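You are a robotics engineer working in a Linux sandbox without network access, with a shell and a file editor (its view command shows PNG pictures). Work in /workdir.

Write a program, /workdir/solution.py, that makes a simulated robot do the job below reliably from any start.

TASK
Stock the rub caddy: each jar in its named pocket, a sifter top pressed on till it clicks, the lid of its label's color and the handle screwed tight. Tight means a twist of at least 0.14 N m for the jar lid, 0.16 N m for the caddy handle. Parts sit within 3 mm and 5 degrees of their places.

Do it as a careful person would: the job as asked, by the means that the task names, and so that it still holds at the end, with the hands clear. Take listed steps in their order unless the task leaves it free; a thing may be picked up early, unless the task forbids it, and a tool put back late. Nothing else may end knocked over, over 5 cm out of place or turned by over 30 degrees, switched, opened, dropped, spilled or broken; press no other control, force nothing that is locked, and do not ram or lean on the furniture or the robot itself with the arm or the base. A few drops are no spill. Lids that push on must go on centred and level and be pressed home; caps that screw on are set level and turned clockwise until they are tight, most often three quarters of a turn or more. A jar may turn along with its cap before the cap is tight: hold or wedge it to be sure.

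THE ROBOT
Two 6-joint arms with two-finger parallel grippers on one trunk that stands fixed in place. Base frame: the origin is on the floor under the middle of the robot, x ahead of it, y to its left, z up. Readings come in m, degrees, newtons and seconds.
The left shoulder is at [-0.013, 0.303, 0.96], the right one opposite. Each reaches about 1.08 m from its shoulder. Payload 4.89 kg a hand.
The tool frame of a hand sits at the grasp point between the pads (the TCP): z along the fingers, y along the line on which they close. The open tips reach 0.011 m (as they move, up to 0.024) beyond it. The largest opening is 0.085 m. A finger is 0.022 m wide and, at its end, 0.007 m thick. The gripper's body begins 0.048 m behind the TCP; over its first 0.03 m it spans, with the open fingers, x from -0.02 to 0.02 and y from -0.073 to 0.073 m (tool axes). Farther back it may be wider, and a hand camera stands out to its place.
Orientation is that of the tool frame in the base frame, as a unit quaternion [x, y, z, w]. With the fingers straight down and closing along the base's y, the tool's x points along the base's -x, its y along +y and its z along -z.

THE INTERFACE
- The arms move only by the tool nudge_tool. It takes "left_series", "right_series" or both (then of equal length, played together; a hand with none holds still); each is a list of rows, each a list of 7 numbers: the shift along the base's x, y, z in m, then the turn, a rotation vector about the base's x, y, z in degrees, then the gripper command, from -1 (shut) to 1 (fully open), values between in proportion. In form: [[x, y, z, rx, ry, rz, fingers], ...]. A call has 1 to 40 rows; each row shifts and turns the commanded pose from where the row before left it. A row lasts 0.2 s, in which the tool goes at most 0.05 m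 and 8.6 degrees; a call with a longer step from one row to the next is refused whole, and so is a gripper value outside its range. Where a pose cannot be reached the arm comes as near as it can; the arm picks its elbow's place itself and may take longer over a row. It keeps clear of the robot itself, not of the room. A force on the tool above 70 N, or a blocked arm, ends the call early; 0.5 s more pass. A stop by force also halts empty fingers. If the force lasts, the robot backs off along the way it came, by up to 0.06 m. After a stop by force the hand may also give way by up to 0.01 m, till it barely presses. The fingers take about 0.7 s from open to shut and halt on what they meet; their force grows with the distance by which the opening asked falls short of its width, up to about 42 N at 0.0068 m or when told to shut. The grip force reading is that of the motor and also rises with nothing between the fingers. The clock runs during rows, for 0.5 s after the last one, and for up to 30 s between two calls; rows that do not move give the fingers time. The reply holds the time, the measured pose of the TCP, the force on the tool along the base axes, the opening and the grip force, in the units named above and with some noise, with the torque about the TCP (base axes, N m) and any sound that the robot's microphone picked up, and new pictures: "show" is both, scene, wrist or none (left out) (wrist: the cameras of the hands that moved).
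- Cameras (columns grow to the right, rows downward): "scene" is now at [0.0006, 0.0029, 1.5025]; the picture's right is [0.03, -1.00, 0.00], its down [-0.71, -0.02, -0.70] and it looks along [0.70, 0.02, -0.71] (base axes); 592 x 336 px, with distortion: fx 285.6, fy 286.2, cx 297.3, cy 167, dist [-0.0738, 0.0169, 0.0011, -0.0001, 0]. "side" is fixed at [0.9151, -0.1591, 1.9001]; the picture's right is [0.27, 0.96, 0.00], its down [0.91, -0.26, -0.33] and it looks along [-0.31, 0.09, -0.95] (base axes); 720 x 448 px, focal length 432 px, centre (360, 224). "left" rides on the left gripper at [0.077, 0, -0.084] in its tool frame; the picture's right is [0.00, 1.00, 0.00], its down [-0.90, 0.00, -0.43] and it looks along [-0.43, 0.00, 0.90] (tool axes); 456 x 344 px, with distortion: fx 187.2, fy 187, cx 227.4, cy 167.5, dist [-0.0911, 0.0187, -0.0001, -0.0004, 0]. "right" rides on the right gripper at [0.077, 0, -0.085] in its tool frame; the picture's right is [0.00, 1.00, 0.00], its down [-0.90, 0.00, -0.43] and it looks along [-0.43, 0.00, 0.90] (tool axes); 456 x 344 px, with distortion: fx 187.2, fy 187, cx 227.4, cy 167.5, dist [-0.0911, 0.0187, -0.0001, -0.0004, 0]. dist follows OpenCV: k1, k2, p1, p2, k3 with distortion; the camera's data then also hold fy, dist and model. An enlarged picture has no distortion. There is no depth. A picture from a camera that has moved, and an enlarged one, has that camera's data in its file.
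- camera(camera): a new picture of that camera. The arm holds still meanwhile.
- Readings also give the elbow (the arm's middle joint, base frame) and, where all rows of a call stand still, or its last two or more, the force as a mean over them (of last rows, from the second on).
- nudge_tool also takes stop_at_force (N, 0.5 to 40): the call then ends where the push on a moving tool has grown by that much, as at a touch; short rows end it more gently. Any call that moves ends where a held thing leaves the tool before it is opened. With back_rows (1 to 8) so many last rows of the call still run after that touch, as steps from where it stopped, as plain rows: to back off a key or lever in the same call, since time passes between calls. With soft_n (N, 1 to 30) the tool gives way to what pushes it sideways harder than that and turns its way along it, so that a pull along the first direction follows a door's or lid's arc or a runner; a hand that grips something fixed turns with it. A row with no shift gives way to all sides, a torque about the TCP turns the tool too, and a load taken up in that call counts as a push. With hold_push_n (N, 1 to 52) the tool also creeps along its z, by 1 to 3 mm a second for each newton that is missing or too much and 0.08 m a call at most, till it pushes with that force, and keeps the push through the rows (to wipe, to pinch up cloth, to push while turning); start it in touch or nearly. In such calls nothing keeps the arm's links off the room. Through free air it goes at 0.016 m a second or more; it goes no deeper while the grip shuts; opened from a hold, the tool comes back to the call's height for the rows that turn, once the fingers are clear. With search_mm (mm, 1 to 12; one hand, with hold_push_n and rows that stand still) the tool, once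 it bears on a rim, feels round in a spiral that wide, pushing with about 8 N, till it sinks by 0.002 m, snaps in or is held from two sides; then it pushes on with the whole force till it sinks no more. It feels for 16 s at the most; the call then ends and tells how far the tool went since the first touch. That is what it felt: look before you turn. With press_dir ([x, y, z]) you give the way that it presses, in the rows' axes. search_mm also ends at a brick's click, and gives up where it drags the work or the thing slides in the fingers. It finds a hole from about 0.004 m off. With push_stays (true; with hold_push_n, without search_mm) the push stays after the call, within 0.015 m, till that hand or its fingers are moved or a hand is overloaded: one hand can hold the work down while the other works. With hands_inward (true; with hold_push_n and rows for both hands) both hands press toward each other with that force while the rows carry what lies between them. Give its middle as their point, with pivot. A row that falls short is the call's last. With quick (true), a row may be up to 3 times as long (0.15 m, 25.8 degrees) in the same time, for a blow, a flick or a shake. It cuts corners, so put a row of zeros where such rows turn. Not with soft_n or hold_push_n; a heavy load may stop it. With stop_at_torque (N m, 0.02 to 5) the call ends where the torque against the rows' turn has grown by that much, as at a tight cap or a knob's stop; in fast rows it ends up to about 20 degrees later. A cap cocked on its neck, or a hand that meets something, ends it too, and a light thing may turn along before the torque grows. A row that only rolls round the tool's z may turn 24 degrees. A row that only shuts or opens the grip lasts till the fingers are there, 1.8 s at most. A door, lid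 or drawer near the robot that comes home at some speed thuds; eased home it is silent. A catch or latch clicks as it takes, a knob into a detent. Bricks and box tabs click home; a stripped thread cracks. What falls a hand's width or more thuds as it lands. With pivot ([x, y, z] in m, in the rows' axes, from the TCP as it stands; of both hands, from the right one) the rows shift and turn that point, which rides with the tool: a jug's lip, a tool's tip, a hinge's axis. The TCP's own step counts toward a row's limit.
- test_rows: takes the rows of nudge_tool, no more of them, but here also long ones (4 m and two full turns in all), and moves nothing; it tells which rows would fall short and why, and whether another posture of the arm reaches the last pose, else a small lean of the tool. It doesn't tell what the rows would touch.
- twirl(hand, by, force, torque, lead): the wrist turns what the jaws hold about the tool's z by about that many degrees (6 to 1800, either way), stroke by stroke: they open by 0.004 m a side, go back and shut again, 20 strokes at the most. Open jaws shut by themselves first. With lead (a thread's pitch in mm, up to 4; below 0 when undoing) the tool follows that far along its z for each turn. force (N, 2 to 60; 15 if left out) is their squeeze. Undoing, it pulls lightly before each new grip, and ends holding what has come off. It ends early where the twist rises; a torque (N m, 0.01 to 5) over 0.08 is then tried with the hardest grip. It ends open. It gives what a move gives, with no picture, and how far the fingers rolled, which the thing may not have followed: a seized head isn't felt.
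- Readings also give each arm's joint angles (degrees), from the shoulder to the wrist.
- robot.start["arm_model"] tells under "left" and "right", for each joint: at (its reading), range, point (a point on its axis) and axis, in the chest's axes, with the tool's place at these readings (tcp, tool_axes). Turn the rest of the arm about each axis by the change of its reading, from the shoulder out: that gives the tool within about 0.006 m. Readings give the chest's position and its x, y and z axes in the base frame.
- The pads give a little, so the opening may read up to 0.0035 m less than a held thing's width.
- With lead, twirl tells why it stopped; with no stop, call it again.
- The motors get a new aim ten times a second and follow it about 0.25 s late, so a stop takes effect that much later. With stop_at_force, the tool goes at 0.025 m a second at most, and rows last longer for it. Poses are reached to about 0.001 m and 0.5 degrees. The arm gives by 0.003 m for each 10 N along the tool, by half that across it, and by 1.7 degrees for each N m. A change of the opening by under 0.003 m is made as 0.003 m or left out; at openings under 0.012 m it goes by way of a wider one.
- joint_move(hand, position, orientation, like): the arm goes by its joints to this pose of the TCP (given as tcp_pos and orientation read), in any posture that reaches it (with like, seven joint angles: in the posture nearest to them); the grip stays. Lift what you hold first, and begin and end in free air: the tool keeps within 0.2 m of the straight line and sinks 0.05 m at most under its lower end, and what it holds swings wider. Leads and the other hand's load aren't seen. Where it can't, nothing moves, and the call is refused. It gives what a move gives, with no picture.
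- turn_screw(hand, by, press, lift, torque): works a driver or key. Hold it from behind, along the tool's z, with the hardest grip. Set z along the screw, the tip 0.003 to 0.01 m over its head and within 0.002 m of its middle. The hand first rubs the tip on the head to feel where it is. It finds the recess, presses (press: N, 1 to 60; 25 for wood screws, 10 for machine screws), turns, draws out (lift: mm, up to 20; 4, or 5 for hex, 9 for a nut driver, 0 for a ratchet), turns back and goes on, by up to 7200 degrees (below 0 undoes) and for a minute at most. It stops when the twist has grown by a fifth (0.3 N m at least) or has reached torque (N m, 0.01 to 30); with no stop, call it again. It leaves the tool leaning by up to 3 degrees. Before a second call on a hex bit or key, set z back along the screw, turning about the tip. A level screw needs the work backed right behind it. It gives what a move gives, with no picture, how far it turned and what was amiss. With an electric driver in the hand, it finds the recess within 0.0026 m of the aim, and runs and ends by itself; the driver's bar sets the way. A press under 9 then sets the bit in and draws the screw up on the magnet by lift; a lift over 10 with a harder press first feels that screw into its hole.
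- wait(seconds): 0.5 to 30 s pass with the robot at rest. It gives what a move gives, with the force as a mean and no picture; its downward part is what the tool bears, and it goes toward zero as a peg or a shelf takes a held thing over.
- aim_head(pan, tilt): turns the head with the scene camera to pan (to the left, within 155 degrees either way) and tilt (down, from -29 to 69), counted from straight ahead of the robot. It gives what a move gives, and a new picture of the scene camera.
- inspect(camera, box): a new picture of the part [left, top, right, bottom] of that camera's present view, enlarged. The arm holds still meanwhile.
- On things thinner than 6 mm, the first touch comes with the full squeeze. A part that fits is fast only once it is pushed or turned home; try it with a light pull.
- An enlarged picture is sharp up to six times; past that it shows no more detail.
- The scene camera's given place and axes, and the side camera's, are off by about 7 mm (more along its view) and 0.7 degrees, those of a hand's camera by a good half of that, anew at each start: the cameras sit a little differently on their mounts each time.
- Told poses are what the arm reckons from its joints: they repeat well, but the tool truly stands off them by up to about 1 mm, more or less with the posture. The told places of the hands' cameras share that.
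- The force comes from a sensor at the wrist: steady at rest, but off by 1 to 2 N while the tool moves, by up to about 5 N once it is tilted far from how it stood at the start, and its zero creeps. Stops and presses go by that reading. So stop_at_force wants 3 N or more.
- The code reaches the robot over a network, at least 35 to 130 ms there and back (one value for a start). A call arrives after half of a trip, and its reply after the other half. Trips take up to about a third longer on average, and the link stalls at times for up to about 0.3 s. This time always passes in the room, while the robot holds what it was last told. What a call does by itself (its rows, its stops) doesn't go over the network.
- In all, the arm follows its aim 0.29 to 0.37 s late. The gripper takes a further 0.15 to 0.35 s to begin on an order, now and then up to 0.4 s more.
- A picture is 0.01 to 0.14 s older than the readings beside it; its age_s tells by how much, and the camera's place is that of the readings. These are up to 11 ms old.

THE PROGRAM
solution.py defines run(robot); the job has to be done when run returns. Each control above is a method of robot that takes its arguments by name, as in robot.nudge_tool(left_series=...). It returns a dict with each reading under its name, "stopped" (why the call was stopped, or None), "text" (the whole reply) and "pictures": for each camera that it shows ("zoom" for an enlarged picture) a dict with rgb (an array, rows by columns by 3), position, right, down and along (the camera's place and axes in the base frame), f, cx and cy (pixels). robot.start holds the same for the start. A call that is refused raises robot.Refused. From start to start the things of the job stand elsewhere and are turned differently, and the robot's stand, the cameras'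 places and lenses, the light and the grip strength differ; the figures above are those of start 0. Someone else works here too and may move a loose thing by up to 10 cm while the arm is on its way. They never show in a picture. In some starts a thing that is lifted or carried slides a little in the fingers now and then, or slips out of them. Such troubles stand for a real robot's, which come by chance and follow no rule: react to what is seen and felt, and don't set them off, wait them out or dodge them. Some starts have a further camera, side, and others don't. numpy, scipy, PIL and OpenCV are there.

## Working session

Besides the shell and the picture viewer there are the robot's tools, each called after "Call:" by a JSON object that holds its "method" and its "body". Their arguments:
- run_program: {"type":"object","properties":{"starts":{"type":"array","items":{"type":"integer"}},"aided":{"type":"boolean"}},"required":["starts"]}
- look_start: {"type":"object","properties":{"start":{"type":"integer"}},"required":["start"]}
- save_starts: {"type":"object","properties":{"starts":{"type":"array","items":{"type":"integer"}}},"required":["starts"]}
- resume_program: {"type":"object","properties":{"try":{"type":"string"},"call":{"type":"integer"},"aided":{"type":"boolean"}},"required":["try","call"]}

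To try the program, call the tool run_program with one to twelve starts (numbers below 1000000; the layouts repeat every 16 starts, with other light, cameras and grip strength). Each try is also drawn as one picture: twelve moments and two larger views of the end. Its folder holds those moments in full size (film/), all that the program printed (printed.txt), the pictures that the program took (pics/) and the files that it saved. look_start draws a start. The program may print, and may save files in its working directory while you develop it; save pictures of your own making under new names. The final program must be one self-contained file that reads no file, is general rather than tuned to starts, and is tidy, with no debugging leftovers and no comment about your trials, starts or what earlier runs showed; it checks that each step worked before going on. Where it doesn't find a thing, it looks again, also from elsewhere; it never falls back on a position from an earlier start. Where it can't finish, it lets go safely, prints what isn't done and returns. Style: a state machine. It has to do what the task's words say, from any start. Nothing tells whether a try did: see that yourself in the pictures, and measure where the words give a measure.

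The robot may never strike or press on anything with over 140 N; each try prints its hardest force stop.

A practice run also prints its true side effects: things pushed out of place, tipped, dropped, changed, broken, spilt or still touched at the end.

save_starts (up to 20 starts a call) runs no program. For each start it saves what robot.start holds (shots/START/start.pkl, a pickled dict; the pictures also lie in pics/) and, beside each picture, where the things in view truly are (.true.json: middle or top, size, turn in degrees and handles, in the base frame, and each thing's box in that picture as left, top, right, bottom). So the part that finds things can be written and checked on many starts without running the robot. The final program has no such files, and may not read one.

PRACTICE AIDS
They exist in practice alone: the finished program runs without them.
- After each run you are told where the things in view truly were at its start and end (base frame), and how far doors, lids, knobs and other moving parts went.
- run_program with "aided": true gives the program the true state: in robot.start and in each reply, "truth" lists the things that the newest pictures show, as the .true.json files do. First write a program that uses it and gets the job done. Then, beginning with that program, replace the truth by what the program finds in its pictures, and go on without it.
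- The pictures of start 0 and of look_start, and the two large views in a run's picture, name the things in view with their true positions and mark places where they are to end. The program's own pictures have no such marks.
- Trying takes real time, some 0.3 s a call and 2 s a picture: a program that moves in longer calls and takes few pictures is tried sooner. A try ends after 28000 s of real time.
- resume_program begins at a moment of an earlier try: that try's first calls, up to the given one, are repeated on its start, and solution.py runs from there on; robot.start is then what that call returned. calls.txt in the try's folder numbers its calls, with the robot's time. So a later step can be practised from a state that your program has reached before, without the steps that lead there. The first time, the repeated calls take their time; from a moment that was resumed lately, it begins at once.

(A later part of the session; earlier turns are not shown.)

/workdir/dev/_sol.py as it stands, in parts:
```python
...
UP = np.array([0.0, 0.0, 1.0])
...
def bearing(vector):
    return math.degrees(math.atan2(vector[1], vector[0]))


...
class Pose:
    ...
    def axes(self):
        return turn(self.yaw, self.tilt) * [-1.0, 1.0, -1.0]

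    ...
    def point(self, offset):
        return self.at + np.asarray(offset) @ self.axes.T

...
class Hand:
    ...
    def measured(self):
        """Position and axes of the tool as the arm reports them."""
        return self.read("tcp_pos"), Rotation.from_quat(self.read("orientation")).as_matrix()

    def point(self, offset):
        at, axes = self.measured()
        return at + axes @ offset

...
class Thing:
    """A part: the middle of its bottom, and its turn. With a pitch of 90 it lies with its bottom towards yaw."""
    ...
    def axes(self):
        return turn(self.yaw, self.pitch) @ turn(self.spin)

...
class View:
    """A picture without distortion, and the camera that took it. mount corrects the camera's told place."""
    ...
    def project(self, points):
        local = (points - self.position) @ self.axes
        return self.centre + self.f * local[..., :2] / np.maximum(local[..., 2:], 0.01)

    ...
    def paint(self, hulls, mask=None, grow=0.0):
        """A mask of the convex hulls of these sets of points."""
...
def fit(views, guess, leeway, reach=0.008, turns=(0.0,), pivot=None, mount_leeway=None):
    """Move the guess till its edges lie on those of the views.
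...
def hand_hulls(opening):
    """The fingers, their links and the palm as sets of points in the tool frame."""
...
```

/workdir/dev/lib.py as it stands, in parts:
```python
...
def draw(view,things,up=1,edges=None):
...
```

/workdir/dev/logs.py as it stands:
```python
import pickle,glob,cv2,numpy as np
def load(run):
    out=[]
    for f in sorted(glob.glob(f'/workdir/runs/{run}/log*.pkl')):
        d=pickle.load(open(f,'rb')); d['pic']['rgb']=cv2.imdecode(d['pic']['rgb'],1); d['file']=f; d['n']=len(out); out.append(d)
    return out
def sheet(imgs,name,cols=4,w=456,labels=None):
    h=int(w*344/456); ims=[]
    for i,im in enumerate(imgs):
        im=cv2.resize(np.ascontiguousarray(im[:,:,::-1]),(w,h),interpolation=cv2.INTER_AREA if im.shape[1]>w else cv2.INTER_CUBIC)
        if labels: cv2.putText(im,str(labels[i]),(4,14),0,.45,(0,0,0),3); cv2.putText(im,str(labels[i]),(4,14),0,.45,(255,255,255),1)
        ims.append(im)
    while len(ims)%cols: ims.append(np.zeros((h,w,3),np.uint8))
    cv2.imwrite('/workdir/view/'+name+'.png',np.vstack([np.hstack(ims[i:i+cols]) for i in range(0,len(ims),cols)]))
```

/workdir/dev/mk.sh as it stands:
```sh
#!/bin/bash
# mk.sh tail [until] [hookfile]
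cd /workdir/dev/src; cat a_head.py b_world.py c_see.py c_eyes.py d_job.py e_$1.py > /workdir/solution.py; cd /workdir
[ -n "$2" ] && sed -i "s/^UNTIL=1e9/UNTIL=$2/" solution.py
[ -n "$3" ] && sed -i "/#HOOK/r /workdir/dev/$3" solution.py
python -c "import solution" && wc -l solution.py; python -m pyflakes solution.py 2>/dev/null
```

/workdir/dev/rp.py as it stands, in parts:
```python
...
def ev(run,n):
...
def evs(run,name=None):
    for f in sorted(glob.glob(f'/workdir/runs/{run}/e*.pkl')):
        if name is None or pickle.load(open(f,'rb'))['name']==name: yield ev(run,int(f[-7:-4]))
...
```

```bash
cd /workdir/dev; ./mk.sh dev 130; cat rp.py; sed -n 1,60p lib.py
```

```text
1877 solution.py
from lib import *
class FH(Hand):
    def __init__(s,side,reply,pose): s.side=side; s.reply=reply; s.pose=pose
def un(a):
    if isinstance(a,tuple) and a and a[0]=='Hand': return FH(a[1],a[2],un(a[3]))
    if isinstance(a,tuple) and a and a[0] in('Thing','Grip','Pose'): return getattr(S,a[0])(**a[1])
    if isinstance(a,list): return [un(x) for x in a]
    return a
def ev(run,n):
    d=pickle.load(open(f'/workdir/runs/{run}/e{n:03d}.pkl','rb')); d['args']=un(d['args']); d['result']=un(d['result'])
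    for k,p in d['pics']: p['rgb']=cv2.imdecode(p['rgb'],1)
    d['n']=n; d['run']=run
    h=d['args'][0]
    if isinstance(h,Hand):
        d['views']=[]
        for k,p in d['pics']:
            v=View(p,d['mounts'].get(h.side,np.zeros(6))); at,A=h.measured(); v.paint([at+x@A.T for x in hand_hulls(h.width+.003)],v.blind,.001); d['views'].append(v)
    return d
def evs(run,name=None):
    for f in sorted(glob.glob(f'/workdir/runs/{run}/e*.pkl')):
        if name is None or pickle.load(open(f,'rb'))['name']==name: yield ev(run,int(f[-7:-4]))
class Replay(Eyes):
    def __init__(s,d): Eyes.__init__(s,None); s.mounts=d['mounts']; s.v=list(d['views'])
    def look(s,hand,at=None,radius=0):
        if at is None: return [v for v in s.v if v.rgb.shape[1]>600][-1]
        z=[v for v in s.v if v.rgb.shape[1]<600 and np.linalg.norm(v.project(at)-[228,172])<120]
        return min(z,key=lambda v:np.linalg.norm(v.project(at)-[228,172])) if z else [v for v in s.v if v.rgb.shape[1]>600][-1] if any(v.rgb.shape[1]>600 for v in s.v) else s.v[-1]
def redo(d): return getattr(Replay(d),d['name'])(*[d['views'][0] if a==('View',) else a for a in d['args']])
def desc(t): return 'None' if t is None else '%s %s %s y%.0f p%.0f s%.2f'%(t.kind,t.colour,(t.middle*1e3).round(),t.yaw,t.pitch,t.score)
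import sys,os,time; sys.path.insert(0,'/workdir/dev')
from logs import *
src=''.join(open('/workdir/dev/src/'+f).read() for f in ('a_head.py','b_world.py','c_see.py','c_eyes.py','d_job.py') if os.path.exists('/workdir/dev/src/'+f))
open('/workdir/dev/_sol.py','w').write(src)
from _sol import *
import _sol as S
np.set_printoptions(suppress=True,linewidth=200,precision=2)
RUNS=['017_start0','017_start6','017_start8','020_start1','020_start2','020_start7','020_start9','020_start12','020_start15']
JC={'beef':'red','pork':'blue','chicken':'yellow','lamb':'green'}
def tthings(T):
    out=[]
    for t in T:
        n=t['name']
        if 'centre' not in t: continue
        c=np.array(t['centre'],float); b=np.array([c[0],c[1],t.get('foot_top_z',[0])[0]]); x=None
        if n=='rub caddy': x=Thing('caddy',b,t['yaw'])
        elif 'rub jar' in n: x=Thing('jar',c-.0485*UP,t['yaw'],colour=JC[n.split()[0]])
        elif n=='jar lid': x=Thing('lid',c-.01*UP)
        elif n=='sifter top': x=Thing('sifter',c-.0045*UP)
        elif n=='caddy handle': x=Thing('handle',c+.0665*heading(t['yaw']),t['yaw'],90.) if t['tilt']>45 else Thing('handle',c-.0665*UP)
        if x: x.tilt=t.get('tilt'); x.centre=c; out.append(x)
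    return out
def draw(view,things,up=1,edges=None):
    im=cv2.resize((view.rgb*255).astype(np.uint8),None,fx=up,fy=up,interpolation=cv2.INTER_CUBIC)
    b=cv2.resize(view.blind,None,fx=up,fy=up,interpolation=cv2.INTER_NEAREST)>0; im[b]=(im[b]*.6+np.array([60,0,60])).astype(np.uint8)
    for t in things:
        o=Outline(view,t)
        if len(o.points)==0: continue
        o.find_edges(.001); ok=(abs(o.misses(t))<max(1,.0006*o.scale))&(o.weights>.3)
        for p,k in zip(o.pixels,ok): cv2.circle(im,tuple(np.round(((p+.5)*up-.5)*16).astype(int).clip(-1e6,1e6).astype(int).tolist()),14,(0,255,255) if k else (255,0,255),-1,cv2.LINE_AA,4)
    return im
_st={}
def start_of(run):
    n=int(run.split('start')[1])
    if n not in _st: _st[n]=pickle.load(open(f'/workdir/shots/{n}/start.pkl','rb'))
    return _st[n]
def tool_of(run,side,pic):
    s=start_of(run); p=s['pictures'][side]; A=Rotation.from_quat(s[side+'_orientation']).as_matrix(); C=np.column_stack([p[k] for k in('right','down','along')])
    Rm=A.T@C; tm=A.T@(np.array(p['position'])-np.array(s[side+'_tcp_pos']))
    C=np.column_stack([pic[k] for k in('right','down','along')]); A=C@Rm.T
    return pic['position']-A@tm,A
def mkview(run,d,mount,opening,hide=()):
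    v=View(d['pic'],mount); at,A=tool_of(run,d['side'],d['pic']); v.tool=at,A
    v.paint([at+h@A.T for h in hand_hulls(opening)],v.blind,.001)
    for t in hide: v.paint(hulls_of(t),v.blind,.002)
    return v
def one(run,n):
    d=pickle.load(open(f'/workdir/runs/{run}/log{n:03d}.pkl','rb')); d['pic']['rgb']=cv2.imdecode(d['pic']['rgb'],1); d['n']=n; return d
```

Call:
{"method": "run_program", "body": {"starts": [2008], "aided": true}}

```text
start 2008: the program ran to its end; ended at 131 s after 110 calls; force stops 0; side effects: rub jar lamb is still touched; picture: runs/030_start2008/film.png
truly, at the start (base frame, m): rub caddy middle [0.618, 0.615, 0.935], turned -46.0 degrees; beef rub jar middle [0.832, 0.426, 0.958], turned -48.0 degrees; pork rub jar middle [0.483, 0.813, 0.958], turned -6.0 degrees; chicken rub jar middle [0.714, 0.228, 0.958], turned -19.0 degrees; lamb rub jar middle [0.216, 0.615, 0.958], turned 16.0 degrees; sifter top middle [0.29, 0.65, 0.914], turned -17.0 degrees; jar lid middle [0.355, 0.729, 0.92], turned -48.0 degrees; sifter top middle [0.427, 0.557, 0.914], turned -6.0 degrees; jar lid middle [0.505, 0.37, 0.92], turned 17.0 degrees; sifter top middle [0.672, 0.392, 0.914], turned 156.0 degrees; jar lid middle [0.621, 0.251, 0.92], turned 23.0 degrees; sifter top middle [0.418, 0.663, 0.914], turned 79.0 degrees; jar lid middle [0.363, 0.517, 0.92], turned -9.0 degrees; caddy handle middle [0.524, 0.466, 0.925], turned -47.0 degrees; dish cloth middle [0.233, 0.899, 0.911], its own corners [[0.27, 0.68, 0.911], [0.445, 0.927, 0.911], [0.201, 1.108, 0.911], [0.026, 0.861, 0.911]], 100% lying open; measuring jug middle [0.347, 1.153, 0.982], turned 75.0 degrees
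truly, at the end (base frame, m): rub caddy middle [0.618, 0.615, 0.935], turned -46.0 degrees; beef rub jar middle [0.529, 0.717, 0.97], turned -47.0 degrees; pork rub jar middle [0.583, 0.661, 0.97], turned -46.0 degrees; chicken rub jar middle [0.663, 0.578, 0.97], turned 44.0 degrees; lamb rub jar middle [0.216, 0.615, 0.958], turned 16.0 degrees; sifter top middle [0.29, 0.65, 0.914], turned -17.0 degrees; jar lid middle [0.355, 0.729, 0.92], turned -48.0 degrees; sifter top middle [0.427, 0.557, 0.914], turned -6.0 degrees; jar lid middle [0.505, 0.37, 0.92], turned 17.0 degrees; sifter top middle [0.672, 0.392, 0.914], turned 156.0 degrees; jar lid middle [0.621, 0.251, 0.92], turned 23.0 degrees; sifter top middle [0.418, 0.663, 0.914], turned 79.0 degrees; jar lid middle [0.363, 0.517, 0.92], turned -9.0 degrees; caddy handle middle [0.524, 0.466, 0.925], turned -47.0 degrees; dish cloth middle [0.233, 0.899, 0.911], its own corners [[0.27, 0.68, 0.911], [0.445, 0.927, 0.911], [0.201, 1.108, 0.911], [0.026, 0.861, 0.911]], 100% lying open; cutlery drawer middle [0.464, 0.676, 0.758], slid to 0.0 (shut 0.0, open 0.425)
truly, parts that move: cutlery drawer slides from 0 (shut) to 425 (open) mm: 0 at the start, 0 to 0 on the way, 0 at the end; head of the pepper mill turns from 0 (shut) to 3600 (open) degrees: 0 at the start, 0 to 0 on the way, 0 at the end; corner drawer slides from 0 (shut) to 425 (open) mm: 0 at the start, 0 to 0 on the way, 0 at the end; dial turns from 0 (shut) to 355 (open) degrees: 0 at the start, 0 to 0 on the way, 0 at the end
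[cut]
```

```bash
cd /workdir/runs/029_start2008; awk '$2>48 && $2<125' calls.txt | tr '\n' ';' | cut -c1-2500; echo; ls pics | sed -n 60,130p | tr '\n' ' '; cat pics/$(ls pics | grep json | sed -n 45p); grep -v "^    loose" ../030_start2008/out.txt | sed -n 8,30p | cut -c1-200
```

```text
54 49.7 s nudge_tool;55 51.7 s nudge_tool;56 55.4 s nudge_tool;57 55.5 s camera;58 57.3 s nudge_tool;59 57.4 s inspect;60 57.5 s camera;61 57.8 s inspect;62 59.0 s nudge_tool;63 60.0 s nudge_tool;64 60.9 s nudge_tool;65 62.9 s nudge_tool;66 64.0 s nudge_tool;67 65.2 s nudge_tool;68 65.3 s inspect;69 65.5 s camera;70 65.8 s inspect;71 66.9 s nudge_tool;72 68.8 s nudge_tool;73 70.0 s nudge_tool;74 71.1 s nudge_tool;75 71.2 s inspect;76 71.4 s camera;77 71.7 s inspect;78 72.8 s nudge_tool;79 74.7 s nudge_tool;80 75.8 s nudge_tool;81 77.0 s nudge_tool;82 77.1 s inspect;83 77.3 s camera;84 77.5 s inspect;85 78.7 s nudge_tool;86 80.7 s nudge_tool;87 81.8 s nudge_tool;88 83.0 s nudge_tool;89 83.1 s inspect;90 83.3 s camera;91 83.6 s inspect;92 84.7 s nudge_tool;93 86.6 s nudge_tool;94 87.8 s nudge_tool;95 88.9 s nudge_tool;96 89.0 s inspect;97 89.2 s camera;98 89.5 s inspect;99 90.6 s nudge_tool;100 92.6 s nudge_tool;101 93.8 s nudge_tool;102 94.9 s nudge_tool;103 95.0 s inspect;104 95.2 s camera;105 95.5 s inspect;106 96.6 s nudge_tool;107 98.5 s nudge_tool;108 99.7 s nudge_tool;109 100.8 s nudge_tool;110 100.9 s inspect;111 101.1 s camera;112 101.4 s inspect;113 102.6 s nudge_tool;114 103.6 s nudge_tool;115 104.5 s nudge_tool;116 106.5 s nudge_tool;117 107.7 s nudge_tool;118 108.9 s nudge_tool;119 109.0 s inspect;120 109.2 s camera;121 109.5 s inspect;122 110.7 s nudge_tool;123 111.7 s nudge_tool;124 113.4 s nudge_tool;125 114.6 s nudge_tool;126 115.8 s nudge_tool;127 115.9 s inspect;128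 116.1 s camera;129 116.4 s inspect;130 117.6 s nudge_tool;131 118.6 s nudge_tool;132 120.6 s nudge_tool;133 121.8 s nudge_tool;

039_zoom.png 040_zoom.json 040_zoom.png 041_zoom.json 041_zoom.png 042_zoom.json 042_zoom.png 043_zoom.json 043_zoom.png 044_zoom.json 044_zoom.png 045_zoom.json 045_zoom.png 046_zoom.json 046_zoom.png 047_zoom.json 047_zoom.png 050_left.json 050_left.png 051_zoom.json 051_zoom.png 052_zoom.json 052_zoom.png 053_zoom.json 053_zoom.png 054_zoom.json 054_zoom.png 057_left.json 057_left.png 059_zoom.json 059_zoom.png 066_left.json 066_left.png 068_zoom.json 068_zoom.png 069_left.json 069_left.png 070_zoom.json 070_zoom.png 078_zoom.json 078_zoom.png 079_left.json 079_left.png 080_zoom.json 080_zoom.png 086_zoom.json 086_zoom.png 087_left.json 087_left.png 088_zoom.json 088_zoom.png 094_zoom.json 094_zoom.png 095_left.json 095_left.png 096_zoom.json 096_zoom.png 102_zoom.json 102_zoom.png 103_left.json 103_left.png 104_zoom.json 104_zoom.png 110_zoom.json 110_zoom.png 111_left.json 111_left.png 112_zoom.json 112_zoom.png 118_zoom.json 118_zoom.png {"position": [0.6169, 0.2582, 1.0977], "right": [0.3295, 0.9441, 0.001], "down": [0.6579, -0.2304, 0.7169], "along": [0.6771, -0.2356, -0.6971], "f": 455.7, "cx": 214.2, "cy": 251.1, "age_s": 0.056}  e008 c51 measure 0.1s: jar yellow [714. 228. 910.] y-19 p0.0 s1.00 err [ 0.2 -0.4  0.5] dy -0.0 tilt 0
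  e009 c58 measure_grip 0.1s: jar yellow [662. 576. 961.] y44 p0.2 s0.97 err [-0.3 -1.   0.2] dy -0.3 tilt 0 d [ 0.6 -0.6 -0.6]
  e010 c60 measure_caddy 0.3s: caddy  [618. 614. 910.] y314 p0.0 s0.88 err [-0.5 -0.7  0.2] dy -0.3 tilt 0
  e011 c65 measure_seated 0.1s: jar yellow [662. 578. 922.] y313 p0.0 s1.00 err [-0.6 -0.2  0.5] dy -0.6 tilt 0
[   66 s] the jar of pocket CHICKEN: done
  e012 c67 any_gone 0.1s: False
  e013 c69 measure 0.1s: jar red [832. 426. 910.] y41 p0.0 s0.99 err [-0.2 -0.5  0.5] dy -0.6 tilt 0
  e014 c76 measure_grip 0.0s: jar red [530. 716. 960.] y44 p0.0 s1.00 err [-0.4 -0.5 -0.8] dy 0.7 tilt 0 d [ 0.4 -0.6  0.6]
  e015 c78 measure_caddy 0.4s: caddy  [617. 614. 910.] y314 p0.0 s0.89 err [-1.2 -1.4 -0.2] dy -0.3 tilt 0
  e016 c85 measure_seated 0.1s: jar red [529. 716. 921.] y313 p0.0 s1.00 err [ 0.  -0.8 -0.1] dy 0.2 tilt 0
[   94 s] the jar of pocket BEEF: done
  e017 c87 any_gone 0.1s: False
  e018 c89 measure 0.1s: jar blue [484. 812. 910.] y84 p0.0 s1.00 err [ 0.7 -1.   0.5] dy -0.0 tilt 0
  e019 c96 measure_grip 0.1s: jar blue [583. 660. 959.] y44 p-0.6 s1.00 err [ 0.  -0.1 -0.2] dy -0.3 tilt 0 d [-0.5 -0.3  0.8]
  e020 c98 measure_caddy 0.4s: caddy  [617. 614. 910.] y314 p0.0 s0.88 err [-0.9 -1.2 -0. ] dy -0.3 tilt 0
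  e021 c103 measure_seated 0.0s: jar blue [583. 660. 921.] y314 p0.0 s1.00 err [-0.1 -0.5 -0.3] dy -0.2 tilt 0
[  118 s] the jar of pocket PORK: done
  e022 c105 any_gone 0.1s: False
  e023 c107 measure 0.1s: jar green [216. 615. 910.] y105 p0.0 s0.97 err [-0.1  0.1  0.5] dy -0.7 tilt 0
[cut]
```

```bash
cd /workdir/dev; python - <<'E'
from lib import *
R='/workdir/runs/029_start2008/pics/'
ims=[cv2.imread(R+n+'.png')[...,::-1] for n in('059_zoom','066_left','068_zoom','069_left','070_zoom','086_zoom','087_left','088_zoom','126_zoom') if os.path.exists(R+n+'.png')]
sheet(ims,'a',3,456)
E
```

```text
(no output)
```

View /workdir/view/a.png

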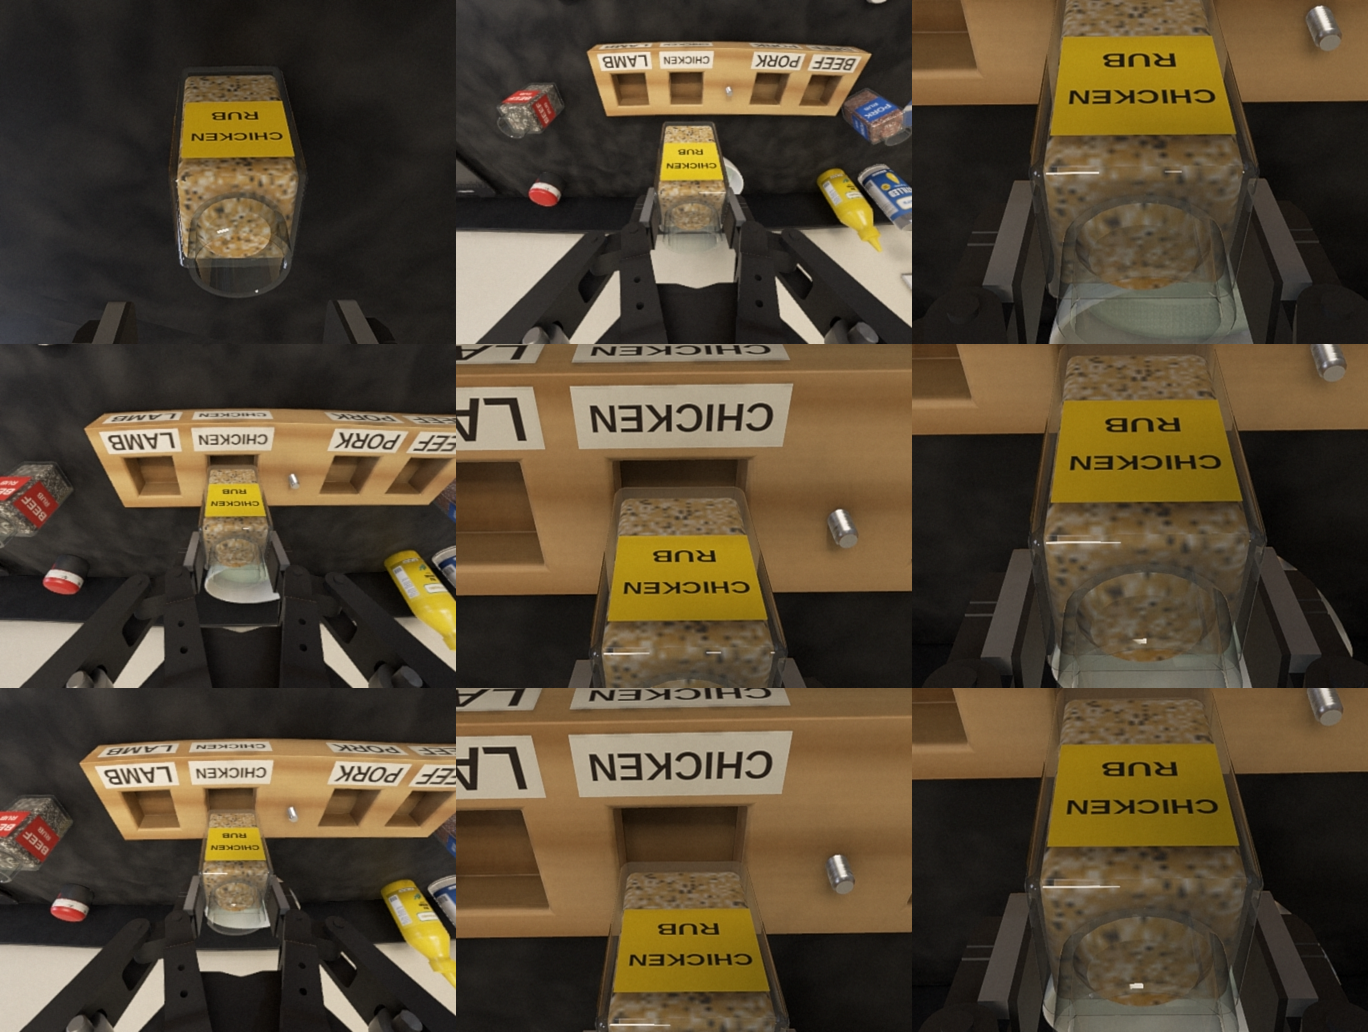

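```bash
cd /workdir; cat > solution.py <<'E'
import numpy as np
from scipy.spatial.transform import Rotation
def show(r,tag):
    A=Rotation.from_quat(r['left_orientation']).as_matrix()
    print(tag,np.round(np.array(r['left_tcp_pos'])*1e3,1),'yaw %.1f'%(np.degrees(np.arctan2(A[1,1],A[0,1]))-90),'roll %.1f'%np.degrees(A[2,1]),'tilt %.1f'%np.degrees(np.arctan2(-A[2,0],-A[2,2])),'F',np.round(r['left_ft_force'],1),'T',np.round(r['left_wrist_torque'],2),r['left_width'],r['stopped'])
def run(robot):
    show(robot.start,'start'); print(robot.start['text'][:300])
    r=robot.camera(camera='left')
    for t in r.get('truth',[]):
        if 'chicken' in t['name'] or t['name']=='rub caddy': print({k:v for k,v in t.items() if k!='box'})
    for i in range(6):
        r=robot.nudge_tool(left_series=[[0,0,-.002,0,0,0,-1]]); show(r,'down')
E
```

```text
(no output)
```

Call:
{"method": "resume_program", "body": {"try": "029_start2008", "call": 72, "aided": true}}

```text
start 2008: the program ran to its end; ended at 75 s after 7 calls; force stops 0; side effects: rub jar chicken is still touched; picture: runs/031_start2008/film.png
truly, at the start (base frame, m): rub caddy middle [0.618, 0.615, 0.935], turned -46.0 degrees; beef rub jar middle [0.832, 0.426, 0.958], turned -48.0 degrees; pork rub jar middle [0.483, 0.813, 0.958], turned -6.0 degrees; chicken rub jar middle [0.714, 0.228, 0.958], turned -19.0 degrees; lamb rub jar middle [0.216, 0.615, 0.958], turned 16.0 degrees; sifter top middle [0.29, 0.65, 0.914], turned -17.0 degrees; jar lid middle [0.355, 0.729, 0.92], turned -48.0 degrees; sifter top middle [0.427, 0.557, 0.914], turned -6.0 degrees; jar lid middle [0.505, 0.37, 0.92], turned 17.0 degrees; sifter top middle [0.672, 0.392, 0.914], turned 156.0 degrees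; jar lid middle [0.621, 0.251, 0.92], turned 23.0 degrees; sifter top middle [0.418, 0.663, 0.914], turned 79.0 degrees; jar lid middle [0.363, 0.517, 0.92], turned -9.0 degrees; caddy handle middle [0.524, 0.466, 0.925], turned -47.0 degrees; dish cloth middle [0.233, 0.899, 0.911], its own corners [[0.27, 0.68, 0.911], [0.445, 0.927, 0.911], [0.201, 1.108, 0.911], [0.026, 0.861, 0.911]], 100% lying open; measuring jug middle [0.347, 1.153, 0.982], turned 75.0 degrees
truly, at the end (base frame, m): rub caddy middle [0.618, 0.615, 0.935], turned -46.0 degrees; beef rub jar middle [0.832, 0.426, 0.958], turned -48.0 degrees; pork rub jar middle [0.483, 0.813, 0.958], turned -6.0 degrees; chicken rub jar middle [0.663, 0.578, 0.99], turned 44.0 degrees; lamb rub jar middle [0.216, 0.615, 0.958], turned 16.0 degrees; sifter top middle [0.29, 0.65, 0.914], turned -17.0 degrees; jar lid middle [0.355, 0.729, 0.92], turned -48.0 degrees; sifter top middle [0.427, 0.557, 0.914], turned -6.0 degrees; jar lid middle [0.505, 0.37, 0.92], turned 17.0 degrees; sifter top middle [0.672, 0.392, 0.914], turned 156.0 degrees; jar lid middle [0.621, 0.251, 0.92], turned 23.0 degrees; sifter top middle [0.418, 0.663, 0.914], turned 79.0 degrees; jar lid middle [0.363, 0.517, 0.92], turned -9.0 degrees; caddy handle middle [0.524, 0.466, 0.925], turned -47.0 degrees; bowl of soapy water middle [0.771, 0.728, 0.944], turned 45.0 degrees; cutlery drawer middle [0.464, 0.676, 0.758], slid to 0.0 (shut 0.0, open 0.425)
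truly, parts that move: cutlery drawer slides from 0 (shut) to 425 (open) mm: 0 at the start, 0 to 0 on the way, 0 at the end; head of the pepper mill turns from 0 (shut) to 3600 (open) degrees: 0 at the start, 0 to 0 on the way, 0 at the end; corner drawer slides from 0 (shut) to 425 (open) mm: 0 at the start, 0 to 0 on the way, 0 at the end; dial turns from 0 (shut) to 355 (open) degrees: 0 at the start, 0 to 0 on the way, 0 at the end
start [ 660.7  576.5 1026.2] yaw 43.8 roll 0.0 tilt 26.0 F [-0.5  0.5 -0.1] T [-0.09 -0.03 -0.02] 0.0441 stopped in row 7 (left hand): the force on the tool changed by as much as was asked; the commanded pose now lies on the row's line, as far along as the tool got
t: 68.8
left_tcp_pos: [0.6607, 0.5765, 1.0262]
left_orientation: [-0.363, 0.904, 0.084, 0.209]
left_ft_force: [-0.5, 0.5, -0.1]
left_wrist_torque: [-0.09, -0.03, -0.02]
left_width: 0.0441
left_gripper_force: 34.6
left_joint angles: [-23.6, 9.8, 0.0, 106.9, 141.4, 98.7, 18.2]
left_elbow: [0.129, 0.44
{'name': 'rub caddy', 'centre': [0.618, 0.615, 0.935], 'size': [0.36, 0.09, 0.05], 'yaw': -46.0, 'tilt': 0, 'foot_top_z': [0.91, 0.96]}
{'name': 'chicken rub jar', 'centre': [0.663, 0.579, 0.991], 'size': [0.044, 0.044, 0.097], 'yaw': 44.0, 'tilt': 11, 'foot_top_z': [0.939, 1.043]}
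down [ 660.5  576.2 1026.1] yaw 43.7 roll 0.1 tilt 26.3 F [-0.5  0.4  3.5] T [-0.02 -0.02 -0.01] 0.0441 None
down [ 660.3  576.  1026. ] yaw 43.6 roll -0.0 tilt 26.5 F [-0.5  0.6  5.2] T [ 0.06 -0.12 -0.02] 0.0441 None
down [ 660.4  576.  1026. ] yaw 43.6 roll 0.0 tilt 26.4 F [-2.3 -0.7  9.3] T [ 0.02 -0.01  0.  ] 0.0441 None
down [ 660.2  575.7 1026.1] yaw 43.7 roll 0.0 tilt 26.7 F [-3.2 -1.  13.1] T [ 0.05 -0.07 -0.01] 0.0441 None
down [ 660.   575.5 1025.9] yaw 43.8 roll 0.0 tilt 26.9 F [-3.7 -1.5 16.6] T [ 0.16 -0.09  0.02] 0.0441 None
down [ 659.9  575.2 1025.8] yaw 43.8 roll -0.0 tilt 27.0 F [-4.7 -1.6 20. ] T [ 0.21 -0.17  0.03] 0.0441 None
```

```bash
cd /workdir/dev; cat > t18.py <<'E'
from rp import *
import json
d=ev('030_start2008',9); mount=d['mounts']['left']; h=d['args'][0]; p0=d['pics'][-1][1]; at0,A0=h.measured()
C0=np.column_stack([p0[k] for k in('right','down','along')])
print(d['args'][1],d['args'][2],h.pose)
R='/workdir/runs/029_start2008/pics/'
def load(n):
    p=json.load(open(R+n+'.json')); p['rgb']=cv2.imread(R+n+'.png')[...,::-1].copy()
    for k in('position','right','down','along'): p[k]=np.array(p[k])
    return p
w=load('069_left'); Cw=np.column_stack([w[k] for k in('right','down','along')])
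pw=[p for k,p in ev('030_start2008',10)['pics'] if k=='left'][-1]; h2=ev('030_start2008',10)['args'][0]; a2,A2=h2.measured(); C2=np.column_stack([pw[k] for k in('right','down','along')])
Rm=A2.T@C2; tm=A2.T@(pw['position']-a2)
ims=[]
for z,wn in(('068_zoom','069_left'),('078_zoom','079_left'),('086_zoom','087_left'),('094_zoom','095_left'),('126_zoom','127_left')):
    w=load(wn); A=np.column_stack([w[k] for k in('right','down','along')])@Rm.T; at=w['position']-A@tm
    v=View(load(z),mount); v.paint([at+x@A.T for x in hand_hulls(.047)],v.blind,.001)
    yaw=bearing(A[:,1])-90; tilt=math.degrees(math.atan2(-A[2,0],-A[2,2]))
    print(z,at,yaw,tilt)
    held=Thing('jar',at+A@d['args'][2].offset,yaw,tilt-20,'yellow')
    pads=(at+0.012*A[:,2]-held.at)@held.axes*UP
    for lee in((.003,.003,.5,5.),(.006,.006,.5,10.)):
      for pitch in(-10,-5,0,5,10):
        g=replace(held,pitch=held.pitch+pitch); g.at=held.point(pads)-g.axes@pads
        t=fit([v],g,lee,.008,(0.,),pads)
        print('   ',pitch,'lean %.1f'%(tilt-t.pitch),'off',((t.at-at)@A*1e3).round(1),'s %.2f'%t.score)
    ims.append(draw(v,[t]))
sheet(ims,'a',3,456)
E
python t18.py
```

```text
Thing(kind='jar', at=array([0.66, 0.58, 0.96]), yaw=np.float64(43.69468039166182), pitch=np.float64(0.0), colour='yellow', score=0.972972972972973, spin=0.0) Grip(offset=array([ 0.03, -0.  ,  0.07]), lean=np.float64(20.0), width=0.044) Pose(at=array([0.66, 0.58, 1.04]), yaw=np.float64(43.69468039166182), tilt=np.float64(20.0))
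068_zoom [0.66 0.58 1.04] 43.69534970390646 19.856660119921685
    -10 lean 25.8 off [34.6  0.2 75.5] s 0.53
    -5 lean 25.6 off [34.5  0.2 75.5] s 0.53
    0 lean 25.5 off [34.4  0.2 75.4] s 0.54
    5 lean 14.7 off [24.8  0.1 80.7] s 1.00
    10 lean 14.6 off [24.8  0.1 80.6] s 1.00
    -10 lean 26.1 off [34.7  0.3 76.1] s 0.51
    -5 lean 26.1 off [34.7  0.3 76. ] s 0.51
    0 lean 26.0 off [34.7  0.3 76. ] s 0.53
    5 lean 14.8 off [24.8  0.1 80.9] s 1.00
    10 lean 14.8 off [24.8  0.1 80.9] s 1.00
078_zoom [0.66 0.58 1.04] 43.692953377714105 25.710913762241457
    -10 lean 25.7 off [34.7 -0.3 75.1] s 0.45
    -5 lean 25.6 off [34.6 -0.3 75.1] s 0.45
    0 lean 25.5 off [34.6 -0.3 75. ] s 0.45
    5 lean 14.6 off [24.8 -0.3 80.5] s 1.00
    10 lean 14.6 off [24.8 -0.3 80.4] s 1.00
    -10 lean 26.0 off [34.8 -0.3 75.6] s 0.49
    -5 lean 26.0 off [34.7 -0.3 75.6] s 0.49
    0 lean 25.9 off [34.7 -0.3 75.5] s 0.47
    5 lean 14.7 off [24.9 -0.3 80.6] s 1.00
    10 lean 14.7 off [24.9 -0.3 80.6] s 1.00
086_zoom [0.66 0.58 1.04] 43.332165473961396 25.641516233692386
    -10 lean 25.7 off [34.6  0.3 75.3] s 0.51
    -5 lean 25.6 off [34.5  0.3 75.1] s 0.49
    0 lean 25.4 off [34.4  0.2 74.9] s 0.46
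    5 lean 14.5 off [24.8  0.2 80.3] s 1.00
    10 lean 14.5 off [24.8  0.2 80.3] s 1.00
    -10 lean 25.9 off [34.6  0.3 75.7] s 0.49
    -5 lean 25.9 off [34.6  0.3 75.7] s 0.50
    0 lean 25.9 off [34.6  0.3 75.6] s 0.50
    5 lean 14.6 off [24.8  0.2 80.5] s 1.00
    10 lean 14.6 off [24.8  0.2 80.5] s 1.00
094_zoom [0.66 0.58 1.04] 43.7578384909547 26.03303773146767
    -10 lean 25.7 off [34.7 -0.3 75.1] s 0.46
    -5 lean 25.6 off [34.7 -0.3 75. ] s 0.46
    0 lean 25.5 off [34.6 -0.3 75. ] s 0.47
    5 lean 14.6 off [24.9 -0.3 80.3] s 1.00
    10 lean 14.6 off [24.9 -0.3 80.3] s 1.00
    -10 lean 26.0 off [34.8 -0.3 75.6] s 0.47
    -5 lean 25.9 off [34.8 -0.3 75.5] s 0.46
    0 lean 25.9 off [34.8 -0.3 75.5] s 0.45
    5 lean 14.7 off [24.9 -0.3 80.6] s 1.00
    10 lean 14.7 off [24.9 -0.3 80.6] s 1.00
126_zoom [0.66 0.58 1.04] 43.71321929394492 26.188198607487173
    -10 lean 25.7 off [34.8 -0.7 75.1] s 0.47
    -5 lean 25.7 off [34.7 -0.7 75.1] s 0.47
    0 lean 25.5 off [34.6 -0.7 75.2] s 0.47
    5 lean 14.7 off [25.  -0.7 80.3] s 1.00
    10 lean 14.6 off [25.  -0.7 80.3] s 1.00
    -10 lean 25.9 off [34.8 -0.7 75.3] s 0.50
    -5 lean 26.1 off [34.9 -0.6 75.8] s 0.50
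    0 lean 25.8 off [34.8 -0.7 75.3] s 0.49
    5 lean 14.8 off [25.  -0.7 80.6] s 1.00
    10 lean 14.8 off [25.  -0.7 80.6] s 1.00
```

```bash
cd /workdir/runs; python - <<'E'
import glob,re,numpy as np,collections
c=collections.Counter(); sc=collections.defaultdict(list)
for f in sorted(glob.glob('*/out.txt')):
    if f[:3] in('027','028'): continue
    prev=''
    for l in open(f):
        m=re.search(r'measure_grip.*?: (\w+) .* p(-?[\d.]+) s([\d.]+) err .* d \[(.*?)\]',l)
        if m:
            d=np.array(m[4].split(),float); c[m[1]]+=1; sc[m[1]].append(float(m[3]))
            if np.linalg.norm(d)>3.5: print(f[:-8],l.strip()[:150])
        if 'measure_grip' in l and 'None' in l or 'slipped' in l: print(f[:-8],l.strip()[:150])
print(c)
E
```

```text
020_start9 [  114 s] the jar of pocket LAMB: the part has slipped out of the fingers
022_start15 e029 c160 measure_grip 0.2s: sifter  [ 901.   80. 1065.] y14 p0.5 s1.00 err [ 0.3 -0.5  0.2] dy 0.0 tilt 2 d [ 3.  -0.9 -2.9]
024_start324 [  102 s] the jar of pocket BEEF: the part has slipped out of the fingers
026_start333 e019 c103 measure_grip 0.1s: jar green [ 900. -306.  958.] y10 p1.9 s0.81 err [-0.2 -1.2 -0.3] dy -0.5 tilt 2 d [-1.5 -1.2  3.2]
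026_start333 e049 c229 measure_grip 0.1s: lid yellow [ 885. -230. 1070.] y9 p-1.6 s1.00 err [ 0.  -1.9 -0.2] dy 0.0 tilt 1 d [-0.2 -1.3 -3.8]
026_start333 e069 c379 measure_grip 0.1s: lid green [ 898. -306. 1070.] y9 p1.4 s0.97 err [-0.6 -1.2  0.1] dy 0.0 tilt 2 d [-1.2 -1.4 -4.2]
Counter({'jar': 81, 'sifter': 75, 'lid': 75, 'handle': 34})
```

```bash
cd /workdir/dev; cat > t19.py <<'E'
from rp import *
import pickle
out=[]; 
for run in('028_start336','028_start337','028_start339','028_start341'):
    for name in('measure','scan'):
        for d in evs(run,name):
            for t in d['truth'] or []:
                if 'centre' in t and (t['name'] in('jar lid','sifter top') or 'rub jar' in t['name']) and (t.get('tilt',0)>8 or t['centre'][2]>.965 and 'rub jar' not in t['name'] and False):
                    c=np.array(t['centre'])
                    for v in d['views']:
                        if v.rgb.shape[1]<600 and np.linalg.norm(v.project(c)-[228,172])<70: out.append((run,d['n'],name,t,v))
pickle.dump(out,open('fallen.pkl','wb'))
import collections
print(collections.Counter((o[0][-3:],o[3]['name'],o[3]['tilt'],tuple(o[3]['centre'])) for o in out))
E
python t19.py; grep -n "blue" ../runs/028_start337/out.txt | tail -12 | cut -c1-170
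```

```text
841:  e428 c2418 scan 3.2s: lid red 0.52; lid red 0.97; lid blue 1.00; lid green 1.00; lid yellow 1.00; sifter  0.45; sifter  0.54; sifter  0.99; jar red 0.48
842:  e429 c2427 scan 3.3s: lid blue 1.00; lid yellow 1.00; sifter  0.50; sifter  0.99
843:  e430 c2430 scan 1.0s: lid red 0.97; lid blue 1.00; lid yellow 1.00; sifter  0.99
844:  e431 c2440 scan 4.6s: lid blue 1.00; lid green 1.00; lid yellow 1.00; sifter  0.56; sifter  0.52; sifter  0.99; jar red 0.60
845:  e432 c2444 scan 1.1s: lid red 0.97; lid blue 1.00; lid yellow 1.00; sifter  0.47; sifter  0.99
846:  e433 c2448 scan 1.1s: lid red 0.97; lid blue 1.00; lid yellow 1.00; sifter  0.49
847:  e434 c2452 scan 1.3s: lid blue 1.00; lid green 1.00; lid yellow 1.00; sifter  0.46; sifter  0.54
849:    loose lid blue [449. 533. 910.] y30 p0.0 s1.00 err [ 0.7 -0.5  0. ] dy 0.0 tilt 180
858:  e435 c2459 scan 2.0s: lid red 0.97; lid blue 1.00; lid green 1.00; lid yellow 1.00; sifter  0.51
859:  e436 c2467 scan 3.0s: lid red 0.97; lid blue 1.00; lid green 1.00; lid yellow 1.00; sifter  0.50; sifter  0.55; sifter  0.99
860:  e437 c2477 scan 2.9s: lid red 0.53; lid red 0.97; lid blue 1.00; lid green 1.00; lid yellow 1.00; sifter  0.57; sifter  0.99
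861:  e438 c2484 scan 2.7s: lid blue 1.00; lid yellow 1.00; sifter  0.56; sifter  0.99bash:  6757 Killed                     python t19.py
```

```bash
cd /workdir/dev; free -g | head -2; nproc; cat > t19.py <<'E'
from rp import *
import pickle,collections
out=[]; seen=collections.Counter()
for run in('028_start336','028_start337','028_start339','028_start341'):
    for f in sorted(glob.glob(f'/workdir/runs/{run}/e*.pkl')):
        r=pickle.load(open(f,'rb'))
        if r['name'] not in('measure','scan'): continue
        for t in r['truth'] or []:
            if 'centre' in t and (t['name'] in('jar lid','sifter top') or 'rub jar' in t['name']) and t.get('tilt',0)>8:
                c=np.array(t['centre']); key=(run[-3:],t['name'],t['tilt'],tuple(t['centre']))
                for i,(k,p) in enumerate(r['pics']):
                    if k!='zoom': continue
                    l=np.array([(c-p['position'])@p[a] for a in('right','down','along')]); px=np.array([p['cx'],p['cy']])+p['f']*l[:2]/l[2]
                    vk=(key,tuple(np.round(np.array(p['position'])*30)))
                    if np.linalg.norm(px-[228,172])<80 and not seen[vk]: seen[vk]=1; out.append((run,int(f[-7:-4]),i,r['name'],t,key))
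pickle.dump(out,open('fallen.pkl','wb'))
for k,n in collections.Counter(o[5] for o in out).items(): print(k,n)
ims=[];lab=[]
for run,n,i,name,t,key in out:
    if 'rub' not in t['name'] and len(ims)<20:
        ims.append(ev(run,n)['pics'][i][1]['rgb']); lab.append('%s %d %s %s'%(run[-3:],n,name,t['tilt']))
sheet(ims,'a',5,270,lab)
E
python t19.py
```

```text
               total        used        free      shared  buff/cache   available
Mem:               3           0           3           0           0           3
2
('336', 'pork rub jar', 90, (0.793, 0.135, 0.932)) 6
('336', 'beef rub jar', 90, (0.752, -0.308, 0.939)) 8
('336', 'lamb rub jar', 90, (0.946, 0.122, 0.932)) 3
('337', 'beef rub jar', 90, (0.57, 0.303, 0.939)) 6
('337', 'sifter top', 180, (0.358, 0.723, 0.914)) 10
('337', 'sifter top', 180, (0.498, 0.443, 0.914)) 8
('337', 'jar lid', 180, (0.462, 0.559, 0.92)) 2
('337', 'jar lid', 180, (0.448, 0.534, 0.92)) 2
('339', 'pork rub jar', 90, (0.909, 0.208, 0.932)) 5
('339', 'chicken rub jar', 90, (0.894, -0.484, 0.932)) 5
('339', 'sifter top', 180, (0.868, -0.235, 0.914)) 7
('341', 'pork rub jar', 90, (0.743, 0.241, 0.939)) 8
('341', 'lamb rub jar', 53, (0.767, -0.035, 0.955)) 11
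('341', 'chicken rub jar', 90, (0.611, -0.31, 0.932)) 6
('341', 'beef rub jar', 88, (0.875, -0.357, 0.934)) 7
('341', 'pork rub jar', 180, (0.849, 0.008, 0.97)) 6
```

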